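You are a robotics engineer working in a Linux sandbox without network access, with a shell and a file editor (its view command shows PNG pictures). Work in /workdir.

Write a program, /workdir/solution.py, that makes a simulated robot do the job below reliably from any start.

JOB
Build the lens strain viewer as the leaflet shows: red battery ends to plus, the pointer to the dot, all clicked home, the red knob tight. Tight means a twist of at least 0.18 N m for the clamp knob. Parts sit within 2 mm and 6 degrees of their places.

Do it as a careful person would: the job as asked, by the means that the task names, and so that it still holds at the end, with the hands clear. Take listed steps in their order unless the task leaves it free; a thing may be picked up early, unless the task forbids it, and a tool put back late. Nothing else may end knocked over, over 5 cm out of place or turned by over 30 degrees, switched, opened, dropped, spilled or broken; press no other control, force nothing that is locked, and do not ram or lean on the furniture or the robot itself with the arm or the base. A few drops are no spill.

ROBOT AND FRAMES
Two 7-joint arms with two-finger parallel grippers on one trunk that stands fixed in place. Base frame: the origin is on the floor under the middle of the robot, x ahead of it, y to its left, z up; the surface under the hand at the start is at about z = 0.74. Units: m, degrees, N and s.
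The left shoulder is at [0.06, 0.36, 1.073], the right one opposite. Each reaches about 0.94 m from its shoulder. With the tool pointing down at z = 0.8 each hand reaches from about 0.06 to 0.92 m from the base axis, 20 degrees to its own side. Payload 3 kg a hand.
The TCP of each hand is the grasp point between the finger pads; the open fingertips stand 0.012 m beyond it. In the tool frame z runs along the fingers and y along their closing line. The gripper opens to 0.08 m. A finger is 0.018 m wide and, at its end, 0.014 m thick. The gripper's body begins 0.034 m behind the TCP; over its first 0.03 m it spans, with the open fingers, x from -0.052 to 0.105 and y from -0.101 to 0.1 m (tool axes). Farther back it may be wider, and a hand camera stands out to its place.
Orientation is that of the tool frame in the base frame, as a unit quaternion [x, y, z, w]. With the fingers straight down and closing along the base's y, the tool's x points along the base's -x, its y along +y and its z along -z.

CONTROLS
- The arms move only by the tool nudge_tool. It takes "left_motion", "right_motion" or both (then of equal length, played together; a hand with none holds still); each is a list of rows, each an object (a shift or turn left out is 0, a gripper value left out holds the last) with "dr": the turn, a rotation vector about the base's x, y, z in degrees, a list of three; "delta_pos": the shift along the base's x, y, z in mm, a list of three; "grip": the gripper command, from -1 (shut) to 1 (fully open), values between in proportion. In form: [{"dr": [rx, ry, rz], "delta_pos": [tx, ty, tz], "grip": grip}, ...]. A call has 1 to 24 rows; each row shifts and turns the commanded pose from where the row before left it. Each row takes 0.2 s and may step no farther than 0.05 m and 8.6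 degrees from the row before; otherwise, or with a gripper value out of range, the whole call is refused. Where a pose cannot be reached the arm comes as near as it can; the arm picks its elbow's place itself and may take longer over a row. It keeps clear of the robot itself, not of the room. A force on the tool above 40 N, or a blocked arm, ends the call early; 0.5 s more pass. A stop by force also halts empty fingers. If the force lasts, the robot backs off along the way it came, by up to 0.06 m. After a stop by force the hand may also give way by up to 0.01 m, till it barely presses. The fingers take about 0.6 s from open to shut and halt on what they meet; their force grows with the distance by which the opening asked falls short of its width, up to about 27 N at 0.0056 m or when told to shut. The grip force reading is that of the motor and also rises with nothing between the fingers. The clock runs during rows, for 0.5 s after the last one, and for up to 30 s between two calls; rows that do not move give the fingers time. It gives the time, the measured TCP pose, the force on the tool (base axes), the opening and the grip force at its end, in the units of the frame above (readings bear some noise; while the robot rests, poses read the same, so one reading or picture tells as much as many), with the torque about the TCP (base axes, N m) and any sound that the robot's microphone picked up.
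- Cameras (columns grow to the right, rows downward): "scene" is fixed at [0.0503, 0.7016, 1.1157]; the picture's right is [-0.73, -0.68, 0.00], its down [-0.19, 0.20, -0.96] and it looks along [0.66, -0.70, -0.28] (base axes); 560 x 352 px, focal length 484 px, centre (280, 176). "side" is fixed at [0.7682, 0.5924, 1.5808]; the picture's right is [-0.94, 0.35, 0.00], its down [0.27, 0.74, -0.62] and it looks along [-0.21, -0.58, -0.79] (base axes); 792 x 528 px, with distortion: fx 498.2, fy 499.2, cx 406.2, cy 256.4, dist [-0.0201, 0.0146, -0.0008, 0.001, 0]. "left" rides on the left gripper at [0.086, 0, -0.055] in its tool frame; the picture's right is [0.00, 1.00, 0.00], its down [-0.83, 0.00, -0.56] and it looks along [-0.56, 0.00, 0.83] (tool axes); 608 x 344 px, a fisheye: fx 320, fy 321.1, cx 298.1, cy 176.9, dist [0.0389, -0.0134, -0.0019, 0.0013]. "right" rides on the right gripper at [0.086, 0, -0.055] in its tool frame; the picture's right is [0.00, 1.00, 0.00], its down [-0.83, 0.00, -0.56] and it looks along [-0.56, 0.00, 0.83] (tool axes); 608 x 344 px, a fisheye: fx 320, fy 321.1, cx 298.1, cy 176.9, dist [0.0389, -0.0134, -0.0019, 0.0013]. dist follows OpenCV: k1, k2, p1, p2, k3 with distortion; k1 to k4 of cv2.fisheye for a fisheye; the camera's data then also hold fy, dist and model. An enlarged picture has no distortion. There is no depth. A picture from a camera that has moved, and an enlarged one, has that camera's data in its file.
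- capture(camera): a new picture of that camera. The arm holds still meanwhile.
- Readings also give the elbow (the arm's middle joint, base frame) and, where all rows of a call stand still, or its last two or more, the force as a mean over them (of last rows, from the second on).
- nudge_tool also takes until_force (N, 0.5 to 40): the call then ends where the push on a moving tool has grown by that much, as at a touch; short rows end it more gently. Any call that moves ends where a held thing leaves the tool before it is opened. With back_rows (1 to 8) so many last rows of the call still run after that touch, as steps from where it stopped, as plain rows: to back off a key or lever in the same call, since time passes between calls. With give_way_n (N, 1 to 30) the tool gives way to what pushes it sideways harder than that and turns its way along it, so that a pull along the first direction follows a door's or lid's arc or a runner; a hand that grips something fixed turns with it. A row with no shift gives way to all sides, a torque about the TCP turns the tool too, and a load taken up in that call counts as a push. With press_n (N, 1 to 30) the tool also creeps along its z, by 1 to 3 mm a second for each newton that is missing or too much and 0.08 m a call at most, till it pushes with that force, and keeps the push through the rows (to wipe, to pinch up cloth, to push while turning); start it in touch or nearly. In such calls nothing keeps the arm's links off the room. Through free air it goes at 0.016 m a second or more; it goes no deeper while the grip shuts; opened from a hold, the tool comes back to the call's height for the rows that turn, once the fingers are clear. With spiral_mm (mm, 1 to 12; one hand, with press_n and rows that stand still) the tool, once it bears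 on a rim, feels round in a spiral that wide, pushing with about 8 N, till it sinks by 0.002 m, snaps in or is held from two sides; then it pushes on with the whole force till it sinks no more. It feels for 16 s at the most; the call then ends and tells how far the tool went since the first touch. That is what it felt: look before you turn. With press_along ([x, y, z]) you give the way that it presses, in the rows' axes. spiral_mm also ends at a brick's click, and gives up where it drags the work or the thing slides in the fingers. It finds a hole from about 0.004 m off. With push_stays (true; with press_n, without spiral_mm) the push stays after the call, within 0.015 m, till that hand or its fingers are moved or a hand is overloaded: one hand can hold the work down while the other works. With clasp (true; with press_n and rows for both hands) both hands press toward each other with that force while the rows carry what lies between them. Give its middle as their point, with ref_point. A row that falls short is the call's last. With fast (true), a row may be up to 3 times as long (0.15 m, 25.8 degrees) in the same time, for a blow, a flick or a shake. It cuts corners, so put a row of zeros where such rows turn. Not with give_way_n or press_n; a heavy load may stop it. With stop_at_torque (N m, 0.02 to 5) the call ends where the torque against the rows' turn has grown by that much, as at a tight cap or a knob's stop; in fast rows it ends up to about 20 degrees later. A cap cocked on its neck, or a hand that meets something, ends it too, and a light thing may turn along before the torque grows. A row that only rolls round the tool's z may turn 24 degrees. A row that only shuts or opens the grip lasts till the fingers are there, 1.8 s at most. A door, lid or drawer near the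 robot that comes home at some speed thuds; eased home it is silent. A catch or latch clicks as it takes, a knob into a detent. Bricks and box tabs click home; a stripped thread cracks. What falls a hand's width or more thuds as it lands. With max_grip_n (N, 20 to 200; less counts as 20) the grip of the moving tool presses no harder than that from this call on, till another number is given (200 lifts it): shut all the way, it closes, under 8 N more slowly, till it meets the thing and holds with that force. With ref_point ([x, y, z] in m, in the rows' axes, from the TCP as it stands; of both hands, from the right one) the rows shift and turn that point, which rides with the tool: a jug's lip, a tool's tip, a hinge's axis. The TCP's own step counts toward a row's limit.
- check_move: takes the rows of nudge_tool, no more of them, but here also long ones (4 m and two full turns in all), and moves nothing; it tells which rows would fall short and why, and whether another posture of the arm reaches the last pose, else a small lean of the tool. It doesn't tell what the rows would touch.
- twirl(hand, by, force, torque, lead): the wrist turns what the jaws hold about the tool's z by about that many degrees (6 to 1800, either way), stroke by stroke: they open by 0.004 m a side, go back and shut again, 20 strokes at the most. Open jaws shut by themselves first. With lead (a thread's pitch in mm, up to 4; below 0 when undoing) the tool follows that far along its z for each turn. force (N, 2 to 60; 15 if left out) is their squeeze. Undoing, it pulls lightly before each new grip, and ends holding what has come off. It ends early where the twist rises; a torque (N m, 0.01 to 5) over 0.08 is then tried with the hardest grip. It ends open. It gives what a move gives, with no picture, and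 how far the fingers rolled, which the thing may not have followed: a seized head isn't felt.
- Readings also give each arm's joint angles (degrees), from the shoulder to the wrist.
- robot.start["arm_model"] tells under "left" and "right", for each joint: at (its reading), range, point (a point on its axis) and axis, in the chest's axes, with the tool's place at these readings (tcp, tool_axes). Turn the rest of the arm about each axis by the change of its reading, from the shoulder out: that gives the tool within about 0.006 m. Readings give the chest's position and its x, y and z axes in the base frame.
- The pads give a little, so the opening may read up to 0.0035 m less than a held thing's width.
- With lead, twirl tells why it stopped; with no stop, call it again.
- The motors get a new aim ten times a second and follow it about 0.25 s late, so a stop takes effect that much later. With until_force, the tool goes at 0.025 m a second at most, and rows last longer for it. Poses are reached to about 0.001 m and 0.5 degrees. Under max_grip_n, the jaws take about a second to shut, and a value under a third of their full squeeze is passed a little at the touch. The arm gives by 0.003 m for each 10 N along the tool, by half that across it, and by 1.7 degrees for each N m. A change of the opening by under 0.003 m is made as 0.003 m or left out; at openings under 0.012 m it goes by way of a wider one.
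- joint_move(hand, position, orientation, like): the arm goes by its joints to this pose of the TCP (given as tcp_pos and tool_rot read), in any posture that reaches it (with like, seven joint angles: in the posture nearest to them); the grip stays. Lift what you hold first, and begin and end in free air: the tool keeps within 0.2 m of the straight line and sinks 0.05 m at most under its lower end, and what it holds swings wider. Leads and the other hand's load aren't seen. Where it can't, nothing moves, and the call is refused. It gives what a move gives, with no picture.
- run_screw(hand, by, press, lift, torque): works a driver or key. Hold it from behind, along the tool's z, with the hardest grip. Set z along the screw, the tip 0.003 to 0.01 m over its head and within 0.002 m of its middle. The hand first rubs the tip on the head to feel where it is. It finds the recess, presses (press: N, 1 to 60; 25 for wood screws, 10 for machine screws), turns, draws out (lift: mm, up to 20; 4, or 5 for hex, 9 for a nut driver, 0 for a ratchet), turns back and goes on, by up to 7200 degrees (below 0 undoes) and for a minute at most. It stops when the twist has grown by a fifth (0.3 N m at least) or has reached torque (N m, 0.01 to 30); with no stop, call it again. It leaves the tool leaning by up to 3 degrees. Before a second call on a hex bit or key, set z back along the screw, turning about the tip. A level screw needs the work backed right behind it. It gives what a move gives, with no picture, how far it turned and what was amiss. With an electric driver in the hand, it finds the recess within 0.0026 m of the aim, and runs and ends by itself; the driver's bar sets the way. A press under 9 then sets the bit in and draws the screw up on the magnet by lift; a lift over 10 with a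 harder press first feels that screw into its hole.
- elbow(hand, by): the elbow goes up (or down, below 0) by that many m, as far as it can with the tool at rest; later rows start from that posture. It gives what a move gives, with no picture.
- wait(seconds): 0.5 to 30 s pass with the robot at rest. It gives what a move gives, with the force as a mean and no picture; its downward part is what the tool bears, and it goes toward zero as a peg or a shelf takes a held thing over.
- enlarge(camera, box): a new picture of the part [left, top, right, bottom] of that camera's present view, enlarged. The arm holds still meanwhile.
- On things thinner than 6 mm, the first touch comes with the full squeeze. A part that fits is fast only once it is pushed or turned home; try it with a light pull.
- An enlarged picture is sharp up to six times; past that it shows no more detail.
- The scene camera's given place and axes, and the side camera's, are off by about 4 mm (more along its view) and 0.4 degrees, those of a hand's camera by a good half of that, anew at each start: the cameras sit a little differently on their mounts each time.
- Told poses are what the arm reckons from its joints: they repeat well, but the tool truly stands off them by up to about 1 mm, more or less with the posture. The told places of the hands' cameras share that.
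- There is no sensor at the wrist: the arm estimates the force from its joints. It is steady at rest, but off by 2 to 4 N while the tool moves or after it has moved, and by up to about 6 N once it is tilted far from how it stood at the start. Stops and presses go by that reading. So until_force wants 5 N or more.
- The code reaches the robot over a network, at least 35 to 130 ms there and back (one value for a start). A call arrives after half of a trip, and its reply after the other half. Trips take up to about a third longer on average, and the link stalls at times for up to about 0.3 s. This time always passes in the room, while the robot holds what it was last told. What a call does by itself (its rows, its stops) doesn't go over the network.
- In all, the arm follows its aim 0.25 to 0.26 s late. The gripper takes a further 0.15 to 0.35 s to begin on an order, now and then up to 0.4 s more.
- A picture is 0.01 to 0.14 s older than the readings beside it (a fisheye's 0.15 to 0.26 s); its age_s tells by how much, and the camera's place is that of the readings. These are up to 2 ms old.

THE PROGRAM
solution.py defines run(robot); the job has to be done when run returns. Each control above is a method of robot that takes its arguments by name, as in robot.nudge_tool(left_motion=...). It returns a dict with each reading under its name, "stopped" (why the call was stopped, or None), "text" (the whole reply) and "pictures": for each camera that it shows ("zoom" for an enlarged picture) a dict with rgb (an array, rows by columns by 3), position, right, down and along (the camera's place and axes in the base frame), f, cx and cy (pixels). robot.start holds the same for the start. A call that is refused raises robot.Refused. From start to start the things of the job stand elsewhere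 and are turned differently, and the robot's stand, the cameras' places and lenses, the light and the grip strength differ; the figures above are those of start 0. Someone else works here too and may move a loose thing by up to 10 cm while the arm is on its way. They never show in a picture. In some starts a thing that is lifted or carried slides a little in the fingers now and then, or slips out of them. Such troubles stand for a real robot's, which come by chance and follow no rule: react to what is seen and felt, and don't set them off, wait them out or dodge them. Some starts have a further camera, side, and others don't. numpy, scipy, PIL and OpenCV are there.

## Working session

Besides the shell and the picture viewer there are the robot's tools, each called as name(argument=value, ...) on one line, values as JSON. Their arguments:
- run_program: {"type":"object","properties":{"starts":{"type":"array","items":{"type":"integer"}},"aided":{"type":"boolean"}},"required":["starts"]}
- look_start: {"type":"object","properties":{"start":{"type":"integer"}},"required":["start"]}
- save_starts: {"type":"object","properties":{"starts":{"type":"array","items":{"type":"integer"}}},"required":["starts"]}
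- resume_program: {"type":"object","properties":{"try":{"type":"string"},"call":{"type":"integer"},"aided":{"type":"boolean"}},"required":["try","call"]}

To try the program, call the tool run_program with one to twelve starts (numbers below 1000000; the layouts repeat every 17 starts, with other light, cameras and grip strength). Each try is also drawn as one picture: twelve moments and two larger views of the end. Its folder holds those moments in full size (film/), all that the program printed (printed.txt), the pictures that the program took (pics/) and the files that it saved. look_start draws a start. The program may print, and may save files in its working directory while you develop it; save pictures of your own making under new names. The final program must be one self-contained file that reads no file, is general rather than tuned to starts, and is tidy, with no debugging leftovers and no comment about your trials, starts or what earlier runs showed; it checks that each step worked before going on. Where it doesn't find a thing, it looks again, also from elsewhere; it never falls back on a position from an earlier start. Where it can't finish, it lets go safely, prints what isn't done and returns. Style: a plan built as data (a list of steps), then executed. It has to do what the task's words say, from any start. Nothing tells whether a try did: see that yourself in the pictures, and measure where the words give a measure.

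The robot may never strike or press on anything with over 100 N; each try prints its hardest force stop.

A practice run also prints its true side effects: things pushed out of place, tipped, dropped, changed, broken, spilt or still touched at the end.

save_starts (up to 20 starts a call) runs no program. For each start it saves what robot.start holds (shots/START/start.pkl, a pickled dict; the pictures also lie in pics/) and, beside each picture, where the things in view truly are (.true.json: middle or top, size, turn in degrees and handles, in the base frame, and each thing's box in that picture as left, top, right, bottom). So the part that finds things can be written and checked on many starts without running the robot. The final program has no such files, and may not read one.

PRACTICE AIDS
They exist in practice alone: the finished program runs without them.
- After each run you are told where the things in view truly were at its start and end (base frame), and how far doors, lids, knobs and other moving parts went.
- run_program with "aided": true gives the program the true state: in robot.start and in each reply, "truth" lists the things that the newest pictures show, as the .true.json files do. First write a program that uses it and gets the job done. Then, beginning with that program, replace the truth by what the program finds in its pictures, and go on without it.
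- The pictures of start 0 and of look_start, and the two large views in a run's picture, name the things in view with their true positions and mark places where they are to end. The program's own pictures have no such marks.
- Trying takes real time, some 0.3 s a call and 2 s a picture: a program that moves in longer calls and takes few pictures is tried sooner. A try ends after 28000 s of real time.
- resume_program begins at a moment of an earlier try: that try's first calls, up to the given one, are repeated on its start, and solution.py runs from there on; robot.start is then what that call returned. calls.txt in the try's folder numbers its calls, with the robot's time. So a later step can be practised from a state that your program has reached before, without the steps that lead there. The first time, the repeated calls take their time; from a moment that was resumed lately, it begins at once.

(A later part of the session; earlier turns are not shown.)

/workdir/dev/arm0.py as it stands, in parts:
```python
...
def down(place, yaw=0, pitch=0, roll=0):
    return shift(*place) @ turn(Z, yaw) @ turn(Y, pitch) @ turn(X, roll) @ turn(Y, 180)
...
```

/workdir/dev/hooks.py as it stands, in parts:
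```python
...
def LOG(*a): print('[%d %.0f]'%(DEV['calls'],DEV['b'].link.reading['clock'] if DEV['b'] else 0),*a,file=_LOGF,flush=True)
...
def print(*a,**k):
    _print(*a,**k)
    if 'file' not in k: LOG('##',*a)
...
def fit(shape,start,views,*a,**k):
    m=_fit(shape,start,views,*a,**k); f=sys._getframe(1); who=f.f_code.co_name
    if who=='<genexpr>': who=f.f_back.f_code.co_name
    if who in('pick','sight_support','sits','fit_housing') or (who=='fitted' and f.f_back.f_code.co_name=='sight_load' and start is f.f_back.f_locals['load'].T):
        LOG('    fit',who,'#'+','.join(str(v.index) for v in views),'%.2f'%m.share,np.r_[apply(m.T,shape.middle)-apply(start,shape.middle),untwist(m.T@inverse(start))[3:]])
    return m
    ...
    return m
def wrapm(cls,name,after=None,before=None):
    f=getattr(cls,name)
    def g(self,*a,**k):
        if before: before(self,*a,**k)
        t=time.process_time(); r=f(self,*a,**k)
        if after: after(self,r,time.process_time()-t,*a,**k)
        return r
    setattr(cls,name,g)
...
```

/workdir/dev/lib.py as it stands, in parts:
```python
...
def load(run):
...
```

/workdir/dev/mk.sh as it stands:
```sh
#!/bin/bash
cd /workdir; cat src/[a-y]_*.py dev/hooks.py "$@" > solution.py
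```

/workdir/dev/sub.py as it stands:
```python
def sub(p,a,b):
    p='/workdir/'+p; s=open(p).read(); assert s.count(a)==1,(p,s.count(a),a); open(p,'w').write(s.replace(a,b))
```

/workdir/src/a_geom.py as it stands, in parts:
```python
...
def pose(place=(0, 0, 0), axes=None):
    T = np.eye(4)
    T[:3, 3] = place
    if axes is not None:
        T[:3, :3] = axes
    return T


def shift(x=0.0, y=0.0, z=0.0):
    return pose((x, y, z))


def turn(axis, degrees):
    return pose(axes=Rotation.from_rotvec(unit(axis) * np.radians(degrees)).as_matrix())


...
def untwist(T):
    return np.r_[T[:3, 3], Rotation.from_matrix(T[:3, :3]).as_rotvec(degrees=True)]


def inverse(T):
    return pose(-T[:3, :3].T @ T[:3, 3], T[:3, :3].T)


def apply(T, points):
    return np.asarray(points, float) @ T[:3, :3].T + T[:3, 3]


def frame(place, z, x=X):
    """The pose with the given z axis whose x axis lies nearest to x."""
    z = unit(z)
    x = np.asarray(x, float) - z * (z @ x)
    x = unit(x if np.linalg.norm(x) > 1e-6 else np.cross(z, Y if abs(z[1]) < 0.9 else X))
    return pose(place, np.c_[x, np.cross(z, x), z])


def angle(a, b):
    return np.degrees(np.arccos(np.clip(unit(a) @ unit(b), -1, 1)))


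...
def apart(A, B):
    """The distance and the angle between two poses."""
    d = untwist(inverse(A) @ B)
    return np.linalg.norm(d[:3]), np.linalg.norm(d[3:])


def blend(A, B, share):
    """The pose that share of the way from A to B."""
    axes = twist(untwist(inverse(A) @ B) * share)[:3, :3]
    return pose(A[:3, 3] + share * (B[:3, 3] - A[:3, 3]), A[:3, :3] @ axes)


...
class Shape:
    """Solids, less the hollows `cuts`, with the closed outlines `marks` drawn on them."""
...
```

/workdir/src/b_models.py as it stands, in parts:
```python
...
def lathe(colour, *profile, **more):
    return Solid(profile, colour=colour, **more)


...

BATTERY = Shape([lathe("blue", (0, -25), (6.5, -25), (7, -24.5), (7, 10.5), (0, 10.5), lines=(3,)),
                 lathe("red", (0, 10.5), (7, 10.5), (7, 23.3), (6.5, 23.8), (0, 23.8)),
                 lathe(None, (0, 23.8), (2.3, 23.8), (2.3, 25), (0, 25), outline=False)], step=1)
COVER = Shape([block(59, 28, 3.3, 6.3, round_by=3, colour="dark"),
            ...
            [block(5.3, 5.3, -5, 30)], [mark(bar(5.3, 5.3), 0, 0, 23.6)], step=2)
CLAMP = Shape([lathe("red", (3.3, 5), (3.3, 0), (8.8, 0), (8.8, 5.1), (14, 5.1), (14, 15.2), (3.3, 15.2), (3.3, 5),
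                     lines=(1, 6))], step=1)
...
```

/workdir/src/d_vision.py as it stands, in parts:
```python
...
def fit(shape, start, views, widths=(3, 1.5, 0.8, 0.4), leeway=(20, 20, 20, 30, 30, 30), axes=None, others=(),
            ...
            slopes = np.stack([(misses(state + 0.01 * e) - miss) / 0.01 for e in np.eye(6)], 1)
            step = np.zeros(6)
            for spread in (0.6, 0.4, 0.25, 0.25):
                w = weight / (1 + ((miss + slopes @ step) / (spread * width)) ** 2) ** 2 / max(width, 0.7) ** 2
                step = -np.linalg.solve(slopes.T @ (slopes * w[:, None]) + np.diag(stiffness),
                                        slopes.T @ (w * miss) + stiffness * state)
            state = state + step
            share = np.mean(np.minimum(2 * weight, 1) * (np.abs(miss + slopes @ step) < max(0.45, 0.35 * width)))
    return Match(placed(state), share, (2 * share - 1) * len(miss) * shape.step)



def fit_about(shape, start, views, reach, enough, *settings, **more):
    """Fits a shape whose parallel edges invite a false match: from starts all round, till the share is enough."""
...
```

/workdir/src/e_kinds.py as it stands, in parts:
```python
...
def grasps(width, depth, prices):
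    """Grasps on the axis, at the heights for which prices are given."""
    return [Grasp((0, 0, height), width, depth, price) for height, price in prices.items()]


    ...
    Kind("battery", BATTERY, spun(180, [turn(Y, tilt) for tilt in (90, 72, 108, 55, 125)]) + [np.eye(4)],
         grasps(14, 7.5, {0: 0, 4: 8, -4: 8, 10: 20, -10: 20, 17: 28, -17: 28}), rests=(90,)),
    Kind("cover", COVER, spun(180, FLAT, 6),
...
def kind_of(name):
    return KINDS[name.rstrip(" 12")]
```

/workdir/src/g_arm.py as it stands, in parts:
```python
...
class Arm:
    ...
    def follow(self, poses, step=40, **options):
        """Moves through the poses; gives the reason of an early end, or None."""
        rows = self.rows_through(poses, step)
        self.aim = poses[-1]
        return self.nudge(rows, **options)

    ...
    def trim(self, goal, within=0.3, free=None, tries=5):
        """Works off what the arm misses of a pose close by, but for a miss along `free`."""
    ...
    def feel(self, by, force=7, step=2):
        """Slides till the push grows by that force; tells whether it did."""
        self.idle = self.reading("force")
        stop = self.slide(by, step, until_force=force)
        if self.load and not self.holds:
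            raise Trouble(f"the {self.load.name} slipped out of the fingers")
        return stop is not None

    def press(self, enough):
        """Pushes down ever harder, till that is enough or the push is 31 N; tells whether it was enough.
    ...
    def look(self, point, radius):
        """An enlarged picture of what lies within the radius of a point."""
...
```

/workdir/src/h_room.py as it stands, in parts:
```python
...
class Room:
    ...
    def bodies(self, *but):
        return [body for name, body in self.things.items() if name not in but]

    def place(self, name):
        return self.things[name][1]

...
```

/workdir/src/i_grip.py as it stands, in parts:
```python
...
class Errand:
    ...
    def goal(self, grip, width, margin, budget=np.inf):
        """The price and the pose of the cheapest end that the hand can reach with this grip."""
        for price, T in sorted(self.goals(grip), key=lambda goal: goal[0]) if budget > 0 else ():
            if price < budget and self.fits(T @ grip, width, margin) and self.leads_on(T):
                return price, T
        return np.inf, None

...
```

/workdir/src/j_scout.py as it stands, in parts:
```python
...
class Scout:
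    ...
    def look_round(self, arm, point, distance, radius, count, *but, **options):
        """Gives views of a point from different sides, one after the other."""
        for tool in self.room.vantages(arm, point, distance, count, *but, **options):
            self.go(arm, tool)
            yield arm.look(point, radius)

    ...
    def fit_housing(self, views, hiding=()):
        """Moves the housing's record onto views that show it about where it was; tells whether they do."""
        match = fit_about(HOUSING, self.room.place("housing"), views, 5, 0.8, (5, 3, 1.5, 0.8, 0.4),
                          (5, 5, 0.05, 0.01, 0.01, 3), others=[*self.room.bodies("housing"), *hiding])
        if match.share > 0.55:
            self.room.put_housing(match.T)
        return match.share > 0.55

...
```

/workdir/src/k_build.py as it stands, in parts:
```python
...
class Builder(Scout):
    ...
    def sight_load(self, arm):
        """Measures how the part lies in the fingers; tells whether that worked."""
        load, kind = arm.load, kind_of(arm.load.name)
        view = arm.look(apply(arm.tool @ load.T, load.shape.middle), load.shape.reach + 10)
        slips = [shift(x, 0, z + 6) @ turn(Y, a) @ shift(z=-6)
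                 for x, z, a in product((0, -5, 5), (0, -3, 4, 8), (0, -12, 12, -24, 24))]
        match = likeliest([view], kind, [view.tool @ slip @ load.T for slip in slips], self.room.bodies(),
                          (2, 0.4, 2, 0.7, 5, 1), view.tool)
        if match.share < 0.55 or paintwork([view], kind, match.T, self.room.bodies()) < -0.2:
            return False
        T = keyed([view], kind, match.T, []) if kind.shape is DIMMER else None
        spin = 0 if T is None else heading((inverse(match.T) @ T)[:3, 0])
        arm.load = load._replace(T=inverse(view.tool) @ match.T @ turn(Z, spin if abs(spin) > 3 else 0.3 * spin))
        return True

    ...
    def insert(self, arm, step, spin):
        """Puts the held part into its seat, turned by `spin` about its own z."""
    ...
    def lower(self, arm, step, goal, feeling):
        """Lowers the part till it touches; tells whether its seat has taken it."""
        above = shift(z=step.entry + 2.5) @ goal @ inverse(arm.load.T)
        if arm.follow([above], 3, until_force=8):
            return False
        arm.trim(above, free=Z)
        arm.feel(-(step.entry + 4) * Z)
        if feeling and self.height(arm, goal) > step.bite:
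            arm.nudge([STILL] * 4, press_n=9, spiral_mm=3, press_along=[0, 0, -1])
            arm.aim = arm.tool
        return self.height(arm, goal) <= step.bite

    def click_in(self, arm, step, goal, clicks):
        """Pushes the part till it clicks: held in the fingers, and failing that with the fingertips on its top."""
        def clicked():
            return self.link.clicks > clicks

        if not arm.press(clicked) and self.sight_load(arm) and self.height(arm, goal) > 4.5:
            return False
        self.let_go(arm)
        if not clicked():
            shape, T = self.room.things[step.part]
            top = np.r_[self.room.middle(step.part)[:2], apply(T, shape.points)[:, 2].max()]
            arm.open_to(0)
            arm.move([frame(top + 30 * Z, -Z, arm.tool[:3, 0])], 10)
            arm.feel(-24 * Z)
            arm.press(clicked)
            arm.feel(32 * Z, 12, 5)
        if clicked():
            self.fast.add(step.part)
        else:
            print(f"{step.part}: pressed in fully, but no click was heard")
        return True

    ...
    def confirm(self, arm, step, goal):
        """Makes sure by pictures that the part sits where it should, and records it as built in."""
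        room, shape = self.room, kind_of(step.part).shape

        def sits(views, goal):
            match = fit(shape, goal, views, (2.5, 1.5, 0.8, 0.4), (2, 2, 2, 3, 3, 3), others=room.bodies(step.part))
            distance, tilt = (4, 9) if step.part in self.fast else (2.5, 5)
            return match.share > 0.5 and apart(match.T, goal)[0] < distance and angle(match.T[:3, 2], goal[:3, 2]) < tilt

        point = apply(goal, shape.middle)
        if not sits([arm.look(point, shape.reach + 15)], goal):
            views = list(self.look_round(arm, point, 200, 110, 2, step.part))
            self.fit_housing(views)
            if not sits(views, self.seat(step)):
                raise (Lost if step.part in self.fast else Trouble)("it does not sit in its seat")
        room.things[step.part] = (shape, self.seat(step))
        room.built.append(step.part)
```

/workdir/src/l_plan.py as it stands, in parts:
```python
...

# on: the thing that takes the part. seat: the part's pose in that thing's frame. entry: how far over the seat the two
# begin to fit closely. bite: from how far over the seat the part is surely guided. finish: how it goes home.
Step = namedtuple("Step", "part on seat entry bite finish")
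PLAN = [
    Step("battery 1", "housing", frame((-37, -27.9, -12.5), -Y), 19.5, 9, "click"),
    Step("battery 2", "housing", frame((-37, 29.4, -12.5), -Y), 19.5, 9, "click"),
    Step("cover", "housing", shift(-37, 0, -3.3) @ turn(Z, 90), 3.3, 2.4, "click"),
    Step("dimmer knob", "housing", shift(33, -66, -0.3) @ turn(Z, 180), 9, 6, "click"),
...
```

```bash
cd /workdir && cp -r src dev/old/src_036 && python - <<'E'
import sys; sys.path.insert(0,'dev')
from sub import sub
sub('src/b_models.py','''BATTERY = Shape([lathe("blue", (0, -25), (6.5, -25), (7, -24.5), (7, 10.5), (0, 10.5), lines=(3,)),
                 lathe("red", (0, 10.5), (7, 10.5), (7, 23.3), (6.5, 23.8), (0, 23.8)),
                 lathe(None, (0, 23.8), (2.3, 23.8), (2.3, 25), (0, 25), outline=False)], step=1)''',
'''BATTERY = Shape([lathe("blue", (0, -25.25), (6.75, -25.25), (7.25, -24.75), (7.25, 10.5), (0, 10.5), lines=(3,)),
                 lathe("red", (0, 10.5), (7.25, 10.5), (7.25, 23), (6.75, 23.5), (0, 23.5)),
                 lathe(None, (0, 23.5), (2.3, 23.5), (2.3, 25.25), (0, 25.25), outline=False)], step=1)''')
sub('src/b_models.py','(8.8, 5.1), (14, 5.1), (14, 15.2), (3.3, 15.2), (3.3, 5),','(8.8, 5.1), (13.7, 5.1), (13.7, 15.2), (3.3, 15.2), (3.3, 5),')
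sub('src/e_kinds.py','grasps(14, 7.5,','grasps(14.5, 7.5,')
sub('src/k_build.py','self.room.bodies()) < -0.2:','self.room.bodies()) < -0.45:')
sub('src/k_build.py','''        """Lowers the part till it touches; tells whether its seat has taken it."""
        above = shift(z=step.entry + 2.5) @ goal @ inverse(arm.load.T)
        if arm.follow([above], 3, until_force=8):
            return False
        arm.trim(above, free=Z)
        arm.feel(-(step.entry + 4) * Z)
        if feeling and self.height(arm, goal) > step.bite:
''','''        """Lowers the part by way of its lead-in till it touches; tells whether its seat has taken it."""
        seat, before = pose(goal[:3, 3], self.room.place(step.on)[:3, :3]), arm.aim
        for offset in step.lead or [shift(z=step.entry + 2.5)]:
            tool = seat @ offset @ inverse(seat) @ goal @ inverse(arm.load.T)
            if arm.follow([tool @ inverse(before) @ arm.aim], 3, until_force=8) or arm.tool[2, 3] > tool[2, 3] + 2.5:
                return False
            arm.trim(tool, free=Z)
            before = tool
        arm.feel(-(step.entry + 4) * Z)
        if feeling and not step.lead and self.height(arm, goal) > step.bite:
''')
sub('src/k_build.py','''        if not arm.press(clicked) and self.sight_load(arm) and self.height(arm, goal) > 4.5:
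            return False
''','''        if not arm.press(clicked) and self.sight_load(arm) and not close_to(arm.tool @ arm.load.T, goal, 4.5, 8):
            return False
''')
sub('src/k_build.py','''        room, shape = self.room, kind_of(step.part).shape

        def sits(views, goal):
            match = fit(shape, goal, views, (2.5, 1.5, 0.8, 0.4), (2, 2, 2, 3, 3, 3), others=room.bodies(step.part))
            distance, tilt = (4, 9) if step.part in self.fast else (2.5, 5)
            return match.share > 0.5 and apart(match.T, goal)[0] < distance and angle(match.T[:3, 2], goal[:3, 2]) < tilt

        point = apply(goal, shape.middle)
        if not sits([arm.look(point, shape.reach + 15)], goal):
            views = list(self.look_round(arm, point, 200, 110, 2, step.part))
            self.fit_housing(views)
            if not sits(views, self.seat(step)):
                raise (Lost if step.part in self.fast else Trouble)("it does not sit in its seat")
        room.things[step.part] = (shape, self.seat(step))
''','''        room, kind, fast = self.room, kind_of(step.part), step.part in self.fast
        point, doubtful = apply(goal, kind.shape.middle), step.finish == "click" and not fast
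        tipped = [shift(*point + 6 * Z) @ turn(axis, a) @ shift(*-point) for axis, a in product((X, Y), (-18, 18))]

        def sits(views, T):
            starts = [T] + [tip @ T for tip in tipped if doubtful]
            match = likeliest(views, kind, starts, room.bodies(step.part), (2, 2, 2, 3, 3, 3))
            return match.share > 0.5 and close_to(match.T, T, *((4, 9) if fast else (2.5, 5)))

        if doubtful or not sits([arm.look(point, kind.shape.reach + 15)], goal):
            views = list(self.look_round(arm, point, 200, 110, 2 + doubtful, step.part))
            self.fit_housing(views)
            if not sits(views, self.seat(step)):
                raise (Lost if fast else Trouble)("it does not sit in its seat")
        room.things[step.part] = (kind.shape, self.seat(step))
''')
sub('src/a_geom.py','''def blend(A, B, share):''','''def close_to(A, B, distance, tilt):
    """Whether two poses have their origins and their z axes that close together."""
    return apart(A, B)[0] < distance and angle(A[:3, 2], B[:3, 2]) < tilt


def blend(A, B, share):''')
sub('src/d_vision.py','''shape.step)



def fit_about''','''shape.step)


def fit_about''')
sub('src/l_plan.py','''# on: the thing that takes the part. seat: the part's pose in that thing's frame. entry: how far over the seat the two
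# begin to fit closely. bite: from how far over the seat the part is surely guided. finish: how it goes home.
Step = namedtuple("Step", "part on seat entry bite finish")
PLAN = [
    Step("battery 1", "housing", frame((-37, -27.9, -12.5), -Y), 19.5, 9, "click"),
    Step("battery 2", "housing", frame((-37, 29.4, -12.5), -Y), 19.5, 9, "click"),
''','''
def wall_end_first(side):
    """A battery's way into its slot: its outer end dips in and goes against the wall, so that the other clears the divider."""
    return [shift(0, side * outward, height) @ turn(X, -side * tilt)
            for outward, height, tilt in ((-1, 25, 6), (-1, 14.5, 6), (0.9, 14.5, 6), (0.7, 11.5, 0))]


# on: the thing that takes the part. seat: the part's pose in that thing's frame. entry: how far over the seat the two
# begin to fit closely. bite: from how far over the seat the part is surely guided. finish: how it goes home.
# lead: the shifts and turns off the seat, in that thing's axes, by which it goes in, unless it goes straight down.
Step = namedtuple("Step", "part on seat entry bite finish lead", defaults=[()])
PLAN = [
    Step("battery 1", "housing", frame((-37, -28.5, -12.5), -Y), 19.5, 9, "click", wall_end_first(-1)),
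    Step("battery 2", "housing", frame((-37, 28.5, -12.5), -Y), 19.5, 9, "click", wall_end_first(1)),
''')
sub('dev/hooks.py','''    if who in('pick','sight_support','sits','fit_housing') or (who=='fitted' and f.f_back.f_code.co_name=='sight_load' and start is f.f_back.f_locals['load'].T):''','''    if who in('pick','sight_support','fit_housing'):''')
sub('dev/hooks.py','''def wrapm(cls''','''_likeliest=likeliest
def likeliest(views,kind,starts,*a,**k):
    m=_likeliest(views,kind,starts,*a,**k); c=kind.shape.middle
    LOG('    fit',sys._getframe(1).f_code.co_name,'#'+','.join(str(v.index) for v in views),'%.2f'%m.share,np.r_[apply(m.T,c)-apply(starts[0],c),untwist(m.T@inverse(starts[0]))[3:]])
    return m
def wrapm(cls''')
E
cd dev; cat ti.py | head -30; python - <<'E'
from lib import *
for o in wall_end_first(-1): print(apply(o@PLAN[0].seat@shift(*-np.zeros(3)),(0,0,25))-apply(o,PLAN[0].seat[:3,3]), apply(o,(0,-25,0)),apply(o,(0,25,0)))
E
```

```text
"""replays logged close inspections: python ti.py PART RUNGLOB..."""
from lib import *
import re,time
NM={'battery':'battery','cover':'battery cover','dimmer knob':'dimmer knob','lamp':'lamp module','diffuser cup':'diffuser cup','teal ring':'teal filter ring','column':'square column','filter arm':'filter arm','clamp knob':'clamp knob','yellow ring':'yellow filter ring','eyepiece':'eyepiece'}
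name=sys.argv[1]
for g in sys.argv[2:]:
  for d in sorted(glob.glob('/workdir/runs/'+g+'*')):
    L=re.findall(r'inspect %s #([\d,]+)'%name,open(d+'/log.txt').read())
    if not L: continue
    V=load(d)
    for l in L:
        vs=[V[int(k)] for k in l.split(',')][:2]; kind=kind_of(name)
        bodies=[(SHP.get(m) or kind_of(m).shape,P) for m,P in vs[0].things.items() if m!=name]; T=vs[0].things[name]
        t0=time.time(); m=settle(vs,kind,[T],bodies)
        if m.share<.8: m=max(m,seek(vs,kind,bodies,[apply(T,kind.shape.middle)]) or m,key=lambda m:m.surplus)
        c=apply(m.T,kind.shape.middle-[0,0,3.9*(kind.shape is LAMP)]); tr=[t for t in vs[-1].truth if t['name']==NM[kind.name]]
        t=min(tr,key=lambda t:np.linalg.norm(np.array(t['centre'])*1000-c)) if tr else None
        print(d[-11:],l,'%.2f paint %.2f %.0fs'%(m.share,paintwork(vs,kind,m.T,bodies),time.time()-t0),t and ((c-np.array(t['centre'])*1000).round(1),round(angle(m.T[:3,2],Z)),t['tilt']))
[  0.   -24.86  -2.61] [  0.   -23.86  22.39] [ 0.   25.86 27.61]
[  0.   -24.86  -2.61] [  0.   -23.86  11.89] [ 0.   25.86 17.11]
[  0.   -24.86  -2.61] [  0.   -25.76  11.89] [ 0.   23.96 17.11]
[  0. -25.   0.] [  0.  -25.7  11.5] [ 0.  24.3 11.5]
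```

```bash
cd /workdir && dev/mk.sh && python -c "import solution" && rm -f log.txt
```

```text
(no output)
```

run_program(starts=[105,115,103,110,112,107], aided=true)

```text
start 105: the program ran to its end; ended at 1362 s after 766 calls; force stops 0; side effects: none; picture: runs/037_start105/film.png
truly, at the start (base frame, m): diffuser cup middle [0.503, -0.243, 0.766], turned 7.0 degrees; teal filter ring middle [0.527, -0.356, 0.756], turned 130.0 degrees; filter arm middle [0.556, 0.378, 0.771], turned -88.0 degrees; yellow filter ring middle [0.44, -0.348, 0.761], turned -22.0 degrees; eyepiece middle [0.462, -0.138, 0.766], turned 30.0 degrees; battery middle [0.681, 0.227, 0.747], turned -77.0 degrees; battery middle [0.543, 0.159, 0.747], turned 164.0 degrees; battery cover middle [0.45, 0.398, 0.761], turned 63.0 degrees; lamp module middle [0.575, -0.049, 0.751], turned 64.0 degrees; square column middle [0.556, 0.256, 0.821], turned -88.0 degrees; clamp knob middle [0.366, -0.291, 0.753], turned 108.0 degrees; dimmer knob middle [0.555, -0.188, 0.76], turned 24.0 degrees; right strain viewer parts board middle [0.499, -0.225, 0.75], turned -90.0 degrees; left strain viewer parts board middle [0.482, 0.333, 0.755], turned -88.0 degrees; viewer housing middle [0.529, 0.055, 0.764], turned -90.0 degrees; strain viewer leaflet middle [0.83, 0.136, 0.873], turned -76.0 degrees
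truly, at the end (base frame, m): diffuser cup middle [0.561, 0.057, 0.792], turned 10.0 degrees; teal filter ring middle [0.561, 0.057, 0.804], turned 83.0 degrees; filter arm middle [0.56, 0.084, 0.87], turned -90.0 degrees; yellow filter ring middle [0.561, 0.057, 0.87], turned -22.0 degrees; eyepiece middle [0.561, 0.057, 0.886], turned 30.0 degrees; battery middle [0.493, 0.027, 0.767], turned -90.0 degrees; battery middle [0.492, 0.084, 0.767], turned -89.0 degrees; battery cover middle [0.493, 0.056, 0.783], turned 90.0 degrees; lamp module middle [0.561, 0.056, 0.79], turned -89.0 degrees; square column middle [0.56, 0.124, 0.829], turned -90.0 degrees; clamp knob middle [0.56, 0.124, 0.89], turned 129.0 degrees; dimmer knob middle [0.563, -0.01, 0.786], turned -90.0 degrees
battery 1: built in
battery 2: built in
cover: built in
dimmer knob: built in
lamp: built in
diffuser cup: built in
teal ring: built in
column: built in
filter arm: built in
clamp knob: built in
yellow ring: built in
eyepiece: built in

start 115: the program ran to its end; ended at 1073 s after 617 calls; force stops 0; side effects: none; picture: runs/037_start115/film.png
truly, at the start (base frame, m): diffuser cup middle [0.409, -0.288, 0.766], turned -69.0 degrees; teal filter ring middle [0.519, -0.318, 0.758], turned 79.0 degrees; filter arm middle [0.513, 0.372, 0.771], turned -96.0 degrees; yellow filter ring middle [0.451, -0.194, 0.761], turned 26.0 degrees; eyepiece middle [0.571, -0.149, 0.76], turned -90.0 degrees; battery middle [0.557, 0.23, 0.747], turned 86.0 degrees; battery middle [0.443, 0.247, 0.759], turned 34.0 degrees; battery cover middle [0.317, 0.282, 0.761], turned -28.0 degrees; lamp module middle [0.345, -0.16, 0.764], turned -80.0 degrees; square column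 middle [0.494, 0.252, 0.821], turned -96.0 degrees; clamp knob middle [0.432, -0.107, 0.759], turned 40.0 degrees; dimmer knob middle [0.404, -0.35, 0.76], turned 177.0 degrees; right strain viewer parts board middle [0.444, -0.229, 0.75], turned -80.0 degrees; strain viewer leaflet middle [0.719, -0.006, 0.873], turned -94.0 degrees; left strain viewer parts board middle [0.434, 0.339, 0.755], turned -96.0 degrees; viewer housing middle [0.479, 0.055, 0.764], turned -90.0 degrees
truly, at the end (base frame, m): diffuser cup middle [0.51, 0.055, 0.792], turned -67.0 degrees; teal filter ring middle [0.51, 0.056, 0.804], turned 79.0 degrees; filter arm middle [0.509, 0.082, 0.87], turned -90.0 degrees; yellow filter ring middle [0.51, 0.055, 0.87], turned 24.0 degrees; eyepiece middle [0.509, 0.055, 0.886], turned -56.0 degrees; battery middle [0.441, 0.084, 0.766], turned -90.0 degrees; battery middle [0.441, 0.026, 0.766], turned -90.0 degrees; battery cover middle [0.441, 0.055, 0.783], turned -90.0 degrees; lamp module middle [0.509, 0.055, 0.79], turned -90.0 degrees; square column middle [0.51, 0.123, 0.829], turned -90.0 degrees; clamp knob middle [0.51, 0.123, 0.89], turned 41.0 degrees; dimmer knob middle [0.511, -0.011, 0.786], turned -90.0 degrees
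battery 1: the battery 1 slipped out of the fingers
battery 1: built in
battery 2: built in
cover: built in
dimmer knob: built in
lamp: built in
diffuser cup: built in
teal ring: built in
column: built in
filter arm: built in
clamp knob: built in
yellow ring: built in
eyepiece: built in

start 103: the program ran to its end; ended at 1231 s after 668 calls; force stops 0; side effects: none; picture: runs/037_start103/film.png
truly, at the start (base frame, m): diffuser cup middle [0.459, -0.328, 0.761], turned -111.0 degrees; teal filter ring middle [0.566, -0.407, 0.756], turned -48.0 degrees; filter arm middle [0.674, 0.327, 0.771], turned -90.0 degrees; yellow filter ring middle [0.476, -0.198, 0.761], turned 21.0 degrees; eyepiece middle [0.672, -0.314, 0.766], turned 33.0 degrees; battery middle [0.661, 0.478, 0.747], turned -167.0 degrees; battery middle [0.612, 0.119, 0.747], turned -52.0 degrees; battery cover middle [0.468, 0.42, 0.757], turned -167.0 degrees; lamp module middle [0.663, -0.472, 0.751], turned -85.0 degrees; square column middle [0.669, 0.205, 0.821], turned -90.0 degrees; clamp knob middle [0.599, -0.171, 0.759], turned -160.0 degrees; dimmer knob middle [0.542, -0.212, 0.76], turned 66.0 degrees; right strain viewer parts board middle [0.599, -0.275, 0.75], turned -90.0 degrees; left strain viewer parts board middle [0.599, 0.285, 0.755], turned -90.0 degrees; viewer housing middle [0.629, 0.005, 0.764], turned -90.0 degrees; strain viewer leaflet middle [0.902, -0.014, 0.873], turned -102.0 degrees
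truly, at the end (base frame, m): diffuser cup middle [0.66, 0.004, 0.792], turned -66.0 degrees; teal filter ring middle [0.66, 0.004, 0.804], turned -94.0 degrees; filter arm middle [0.659, 0.031, 0.87], turned -89.0 degrees; yellow filter ring middle [0.659, 0.004, 0.87], turned 28.0 degrees; eyepiece middle [0.659, 0.003, 0.886], turned 34.0 degrees; battery middle [0.591, 0.031, 0.766], turned -89.0 degrees; battery middle [0.592, -0.026, 0.766], turned -89.0 degrees; battery cover middle [0.591, 0.003, 0.783], turned 91.0 degrees; lamp module middle [0.659, 0.004, 0.79], turned 91.0 degrees; square column middle [0.658, 0.072, 0.829], turned -179.0 degrees; clamp knob middle [0.658, 0.072, 0.89], turned -168.0 degrees; dimmer knob middle [0.662, -0.062, 0.786], turned -89.0 degrees
battery 1: built in
battery 2: built in
cover: built in
dimmer knob: built in
lamp: built in
diffuser cup: built in
teal ring: built in
column: built in
filter arm: built in
clamp knob: built in
yellow ring: built in
eyepiece: built in

start 110: the program ran to its end; ended at 1131 s after 653 calls; force stops 0; side effects: none; picture: runs/037_start110/film.png
truly, at the start (base frame, m): diffuser cup middle [0.5, -0.227, 0.766], turned -151.0 degrees; teal filter ring middle [0.678, -0.386, 0.758], turned 148.0 degrees; filter arm middle [0.653, 0.304, 0.771], turned -90.0 degrees; yellow filter ring middle [0.496, -0.341, 0.761], turned 0.0 degrees; eyepiece middle [0.594, -0.37, 0.766], turned 168.0 degrees; battery middle [0.517, 0.164, 0.759], turned -41.0 degrees; battery middle [0.596, 0.18, 0.759], turned -66.0 degrees; battery cover middle [0.563, 0.311, 0.761], turned -90.0 degrees; lamp module middle [0.772, -0.209, 0.751], turned -159.0 degrees; square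 column middle [0.649, 0.182, 0.821], turned -90.0 degrees; clamp knob middle [0.602, -0.265, 0.759], turned -118.0 degrees; dimmer knob middle [0.668, -0.253, 0.76], turned -24.0 degrees; left strain viewer parts board middle [0.579, 0.261, 0.755], turned -90.0 degrees; right strain viewer parts board middle [0.595, -0.279, 0.75], turned -93.0 degrees; viewer housing middle [0.629, 0.005, 0.764], turned -90.0 degrees
truly, at the end (base frame, m): diffuser cup middle [0.658, 0.006, 0.792], turned -149.0 degrees; teal filter ring middle [0.658, 0.006, 0.804], turned 149.0 degrees; filter arm middle [0.659, 0.033, 0.87], turned -90.0 degrees; yellow filter ring middle [0.659, 0.006, 0.87], turned 0.0 degrees; eyepiece middle [0.659, 0.006, 0.886], turned 169.0 degrees; battery middle [0.591, -0.023, 0.766], turned -90.0 degrees; battery middle [0.591, 0.034, 0.766], turned -90.0 degrees; battery cover middle [0.591, 0.005, 0.783], turned -90.0 degrees; lamp module middle [0.659, 0.005, 0.79], turned -90.0 degrees; square column middle [0.658, 0.073, 0.829], turned -90.0 degrees; clamp knob middle [0.658, 0.073, 0.89], turned -119.0 degrees; dimmer knob middle [0.661, -0.061, 0.786], turned -90.0 degrees
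battery 1: built in
battery 2: built in
cover: built in
dimmer knob: built in
lamp: built in
diffuser cup: built in
teal ring: built in
column: built in
filter arm: built in
clamp knob: built in
yellow ring: built in
eyepiece: built in

start 112: the program ran to its end; ended at 2143 s after 1439 calls; force stops 0; side effects: none; picture: runs/037_start112/film.png
truly, at the start (base frame, m): diffuser cup middle [0.358, -0.37, 0.76], turned 88.0 degrees; teal filter ring middle [0.38, -0.442, 0.758], turned 70.0 degrees; filter arm middle [0.561, 0.255, 0.771], turned -92.0 degrees; yellow filter ring middle [0.621, -0.404, 0.761], turned 4.0 degrees; eyepiece middle [0.521, -0.413, 0.766], turned -16.0 degrees; battery middle [0.378, 0.18, 0.759], turned 43.0 degrees; battery middle [0.461, 0.093, 0.759], turned 147.0 degrees; battery cover middle [0.472, 0.266, 0.761], turned -92.0 degrees; lamp module middle [0.487, -0.199, 0.753], turned 31.0 degrees; square column middle [0.553, 0.134, 0.821], turned -92.0 degrees; clamp knob middle [0.405, -0.242, 0.75], turned 4.0 degrees; dimmer knob middle [0.485, -0.504, 0.76], turned 60.0 degrees; right strain viewer parts board middle [0.503, -0.381, 0.75], turned -91.0 degrees; left strain viewer parts board middle [0.485, 0.216, 0.755], turned -92.0 degrees; strain viewer leaflet middle [0.813, -0.085, 0.873], turned -75.0 degrees; viewer housing middle [0.529, -0.095, 0.764], turned -90.0 degrees
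truly, at the end (base frame, m): diffuser cup middle [0.563, -0.102, 0.792], turned 144.0 degrees; teal filter ring middle [0.563, -0.102, 0.804], turned 80.0 degrees; filter arm middle [0.73, 0.269, 0.747], turned -46.0 degrees; yellow filter ring middle [0.621, -0.404, 0.761], turned 4.0 degrees; eyepiece middle [0.521, -0.413, 0.766], turned -16.0 degrees; battery middle [0.5, -0.141, 0.766], turned -81.0 degrees; battery middle [0.49, -0.084, 0.766], turned -81.0 degrees; battery cover middle [0.495, -0.113, 0.783], turned -81.0 degrees; lamp module middle [0.562, -0.102, 0.79], turned 99.0 degrees; square column middle [0.551, -0.034, 0.829], turned -80.0 degrees; clamp knob middle [0.405, -0.242, 0.75], turned 4.0 degrees; dimmer knob middle [0.575, -0.166, 0.786], turned -81.0 degrees
battery 1: built in
battery 2: built in
cover: it is no longer where it was
cover: built in
dimmer knob: built in
lamp: built in
diffuser cup: built in
teal ring: built in
column: built in
filter arm: the left arm was stopped: stopped (left hand): the held thing left the tool; the commanded pose is now the measured one
filter arm: it does not come to lie so that it can be built in
filter arm: the left arm was stopped: stopped in row 3 (left hand): the held thing left the tool; the commanded pose is now the measured one
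filter arm: the housing is not in sight
filter arm: the column does not show well under it
while freeing the left hand: the left arm has no clear way
filter arm: it does not come to lie so that it can be built in
filter arm: it does not come to lie so that it can be built in
filter arm: it does not come to lie so that it can be built in
Not done: filter arm, clamp knob, yellow ring, eyepiece

start 107: the program ran to its end; ended at 1082 s after 623 calls; force stops 0; side effects: none; picture: runs/037_start107/film.png
truly, at the start (base frame, m): diffuser cup middle [0.638, -0.34, 0.766], turned 43.0 degrees; teal filter ring middle [0.482, -0.317, 0.758], turned 75.0 degrees; filter arm middle [0.602, 0.416, 0.771], turned -85.0 degrees; yellow filter ring middle [0.67, -0.214, 0.761], turned -155.0 degrees; eyepiece middle [0.535, -0.22, 0.766], turned 80.0 degrees; battery middle [0.509, 0.149, 0.747], turned 37.0 degrees; battery middle [0.362, 0.402, 0.747], turned -139.0 degrees; battery cover middle [0.529, 0.314, 0.761], turned -91.0 degrees; lamp module middle [0.527, -0.11, 0.763], turned -58.0 degrees; square column middle [0.608, 0.294, 0.821], turned -85.0 degrees; clamp knob middle [0.462, -0.155, 0.759], turned 92.0 degrees; dimmer knob middle [0.433, -0.112, 0.752], turned 83.0 degrees; right strain viewer parts board middle [0.568, -0.219, 0.75], turned -96.0 degrees; left strain viewer parts board middle [0.531, 0.368, 0.755], turned -85.0 degrees; strain viewer leaflet middle [0.836, -0.067, 0.873], turned -95.0 degrees; viewer housing middle [0.579, 0.055, 0.764], turned -90.0 degrees
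truly, at the end (base frame, m): diffuser cup middle [0.61, 0.054, 0.792], turned 41.0 degrees; teal filter ring middle [0.61, 0.054, 0.804], turned 80.0 degrees; filter arm middle [0.611, 0.081, 0.87], turned -91.0 degrees; yellow filter ring middle [0.611, 0.054, 0.87], turned -141.0 degrees; eyepiece middle [0.611, 0.054, 0.886], turned 79.0 degrees; battery middle [0.543, 0.084, 0.766], turned -91.0 degrees; battery middle [0.542, 0.027, 0.766], turned -92.0 degrees; battery cover middle [0.542, 0.055, 0.783], turned -92.0 degrees; lamp module middle [0.61, 0.054, 0.791], turned -92.0 degrees; square column middle [0.612, 0.122, 0.829], turned -1.0 degrees; clamp knob middle [0.612, 0.121, 0.89], turned 79.0 degrees; dimmer knob middle [0.611, -0.012, 0.786], turned -91.0 degrees
battery 1: built in
battery 2: built in
cover: built in
dimmer knob: built in
lamp: built in
diffuser cup: built in
teal ring: built in
column: built in
filter arm: built in
clamp knob: built in
yellow ring: built in
eyepiece: built in
```

```bash
cd /workdir; python dev/sm.py 037 | cut -c1-210
```

```text
037_start103 built 12 real  1704
  62 battery| choose Freeing left 28s price 33 play 18 tilt 0>0 goal [501. 110. 747.] tilt 90
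  77 battery| fit sight_load #19 0.52 [ 3.2 -3.3 -7.8 7.6 7.5 -0.1]
  283 lamp| choose Moving right 9s price 155 play 18 tilt 31>42 goal [ 586. -305. 768.] tilt 108
  303 lamp| fit sight_load #51 0.90 [-0.4 -0.4 -5.6 -7.9 7.9 0. ]
  316 lamp| choose Moving right 11s price 142 play 18 tilt 37>42 goal [ 586. -305. 767.] tilt 102
  345 lamp| choose Moving right 5s price 46 play 18 tilt 47>36 goal [ 622. -250. 753.] tilt 6
  363 lamp| fit sight_load #59 1.00 [-4. 0. 1.2 -0. 0.2 -0. ]
037_start105 built 12 real  1823
  63 battery| choose Freeing left 15s price 19 play 18 tilt 0>0 goal [679. 459. 747.] tilt 90
  157 battery| choose Freeing left 22s price 25 play 18 tilt 0>0 goal [679. 459. 747.] tilt 90
  163 battery| fit pick #29 0.00 [0. 0. 0. 0. 0. 0.]
  320 lamp| choose Freeing right 11s price 14 play 18 tilt 0>0 goal [659. -41. 755.] tilt 176
  349 lamp| choose Moving right 8s price 156 play 18 tilt 28>42 goal [ 679. -114. 756.] tilt 108
  380 lamp| choose Moving right 5s price 46 play 18 tilt 48>30 goal [ 679. -123. 743.] tilt 12
  395 lamp| fit sight_load #63 1.00 [-0. 6.1 -0.5 -0.6 0. -0. ]
  435 lamp| lower False height 8.0 off [0.3 0.3]
  612 clamp k| choose Moving right 6s price 43 play 18 tilt 16>42 goal [ 460. -241. 753.] tilt 6
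  670 clamp k| lower False height 12.9 off [0.2 0.6]
037_start107 built 12 real  1498
  52 | spot filter arm [20] #0.. 6s at [601. 417. 757.] tilt 179 yaw -85 | err [ -0.5 0.9 -13.6] true tilt 0 yaw -85
  108 battery| choose Freeing left 17s price 8 play 18 tilt 0>0 goal [450. 180. 747.] tilt 90
  153 battery| fit sight_load #31 1.00 [-0. -0.7 1.2 4.5 -0. 0.3]
  185 battery| confirmed at [542. 84. 765.] tilt 90 yaw -0 | err [-0.3 -2.4 -0.7] true tilt 153 yaw -90
  240 dimmer | choose Moving right 7s price 45 play 18 tilt 48>36 goal [ 569. -301. 753.] tilt 6
  331 lamp| lower False height 6.9 off [0.4 0.7]
  354 lamp| fit sits #61 0.49 [ 0.8 -1.1 0.4 0.2 0.3 0. ]
  360 lamp| fit fit_housing #62,63 0.98 [ 1.1 -2.5 -0. 0. 0. -1. ]
  499 filter | lower False height 21.7 off [0.5 0.3]
037_start110 built 12 real  1591
  117 battery| choose Moving left 4s price 24 play 18 tilt 24>24 goal [482. 89. 747.] tilt 90
  293 lamp| choose Moving right 17s price 158 play 18 tilt 35>36 goal [ 597. -196. 768.] tilt 108
  328 lamp| choose Moving right 6s price 42 play 18 tilt 48>36 goal [ 663. -292. 753.] tilt 6
037_start112 built 8 real  2394
  52 | spot filter arm [20] #0.. 10s MISSING
  164 cover| fit pick #32 0.04 [-0.1 0. -0.2 -0. -0.4 -0. ]
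  164 cover| fit pick #32,30,31 0.60 [-0. -0. -0. 0. -0. -0.]
  164 cover| ## cover: it is no longer where it was
  171 cover| inspect cover None 3s MISSING
  274 lamp| choose Freeing right 5s price 8 play 18 tilt 0>0 goal [ 497. -318. 765.] tilt 90
  306 lamp| choose Moving right 4s price 32 play 18 tilt 54>30 goal [ 499. -312. 753.] tilt 6
  382 diffuse| inspect diffuser cup #67,68 1s at [ 358. -370. 759.] tilt 163 yaw 1 | err [ 0.1 -0.1 -1.2] true tilt 18 yaw 88
  382 diffuse| choose Moving right 3s price 97 play 8 tilt 31>42 goal [ 509. -301. 775.] tilt 90
  411 diffuse| choose Moving right 1s price 17 play 18 tilt 54>36 goal [ 499. -311. 752.] tilt 0
  559 filter | ! joint_move ['stopped (left hand): the held thing left the tool; the commanded pose is now the measured one']
  559 filter | ## filter arm: the left arm was stopped: stopped (left hand): the held thing left the tool; the commanded pose is now the measured one
  569 filter | spot filter arm [20, 48, 75] #99.. 1s at [653. -18. 760.] tilt 9 yaw -95 | err [-0.5 -1. 12.6] true tilt 170 yaw -97
  578 filter | inspect filter arm #102,103,104 2s at [654. -18. 760.] tilt 10 yaw -97 | err [ 0.5 -1.4 13.1] true tilt 170 yaw -97
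  578 filter | choose Freeing left 2s price 4 play 18 tilt 0>0 goal [749. 299. 757.] tilt 10
  584 filter | fit pick #105 0.60 [ 0.4 -0.2 -0.1 -0.2 0. -0.2]
  599 filter | fit sight_load #106 0.56 [-0.2 0.2 0.4 -0.5 0. -0. ]
  615 filter | choose Freeing left 0s price 11 play 18 tilt 0>0 goal [742. 238. 767.] tilt 170
  629 filter | fit sight_load #111 0.59 [-5.6 5.5 -0.1 -0.4 -0.4 0.1]
  642 filter | choose Freeing left 1s price 11 play 18 tilt 0>0 goal [748. 323. 766.] tilt 170
  661 filter | fit sight_load #115 0.63 [-4.5 5.4 -0.6 -0.3 -0.4 -0.8]
  674 filter | choose Freeing left 1s price 10 play 18 tilt 0>0 goal [504. 240. 778.] tilt 170
  693 filter | fit sight_load #119 0.66 [-4.7 4.4 -0.1 0. 0. 0.2]
  706 filter | choose Freeing left 1s price 11 play 18 tilt 0>0 goal [508. 243. 778.] tilt 170
  724 filter | fit sight_load #123 0.67 [-4.4 4.8 0.1 -0.3 -0.3 -0.3]
  730 filter | ## filter arm: it does not come to lie so that it can be built in
  737 filter | choose Freeing left 1s price 14 play 18 tilt 0>0 goal [480. 116. 778.] tilt 170
  750 filter | fit sight_load #127 0.65 [-5.1 5. 0.8 -0.9 -1. 0.1]
  763 filter | choose Freeing left 1s price 11 play 18 tilt 0>0 goal [491. 127. 778.] tilt 170
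  776 filter | fit sight_load #131 0.65 [-5.2 4.6 0.8 -1.3 -1. 0.4]
  792 filter | choose Freeing left 1s price 13 play 18 tilt 0>0 goal [424. -1. 766.] tilt 170
  805 filter | fit sight_load #136 0.64 [-4.2 5.1 0.5 -0.1 -0.4 -0.7]
  818 filter | choose Freeing left 1s price 6 play 18 tilt 0>0 goal [428. 4. 767.] tilt 170
  834 filter | fit sight_load #140 0.68 [-5.3 5.2 -0.2 -0. -0. 0.1]
  847 filter | choose Freeing left 1s price 13 play 18 tilt 0>0 goal [696. 300. 766.] tilt 170
  862 filter | ! nudge_tool ['stopped in row 3 (left hand): the held thing left the tool; the commanded pose is now the measured one']
  862 filter | ## filter arm: the left arm was stopped: stopped in row 3 (left hand): the held thing left the tool; the commanded pose is now the measured one
  878 filter | choose Freeing left 8s price 88 play 5 tilt 0>0 goal [747. 242. 767.] tilt 170
  902 filter | ## filter arm: the housing is not in sight
  912 filter | choose Freeing left 9s price 109 play 5 tilt 0>0 goal [750. 246. 766.] tilt 170
037_start115 built 12 real  1553
  72 battery| ! nudge_tool ['stopped in row 7 (left hand): the held thing left the tool; the commanded pose is now the measured one']
  72 battery| ## battery 1: the battery 1 slipped out of the fingers
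  152 battery| choose Freeing left 22s price 32 play 18 tilt 0>0 goal [631. 360. 747.] tilt 90
```

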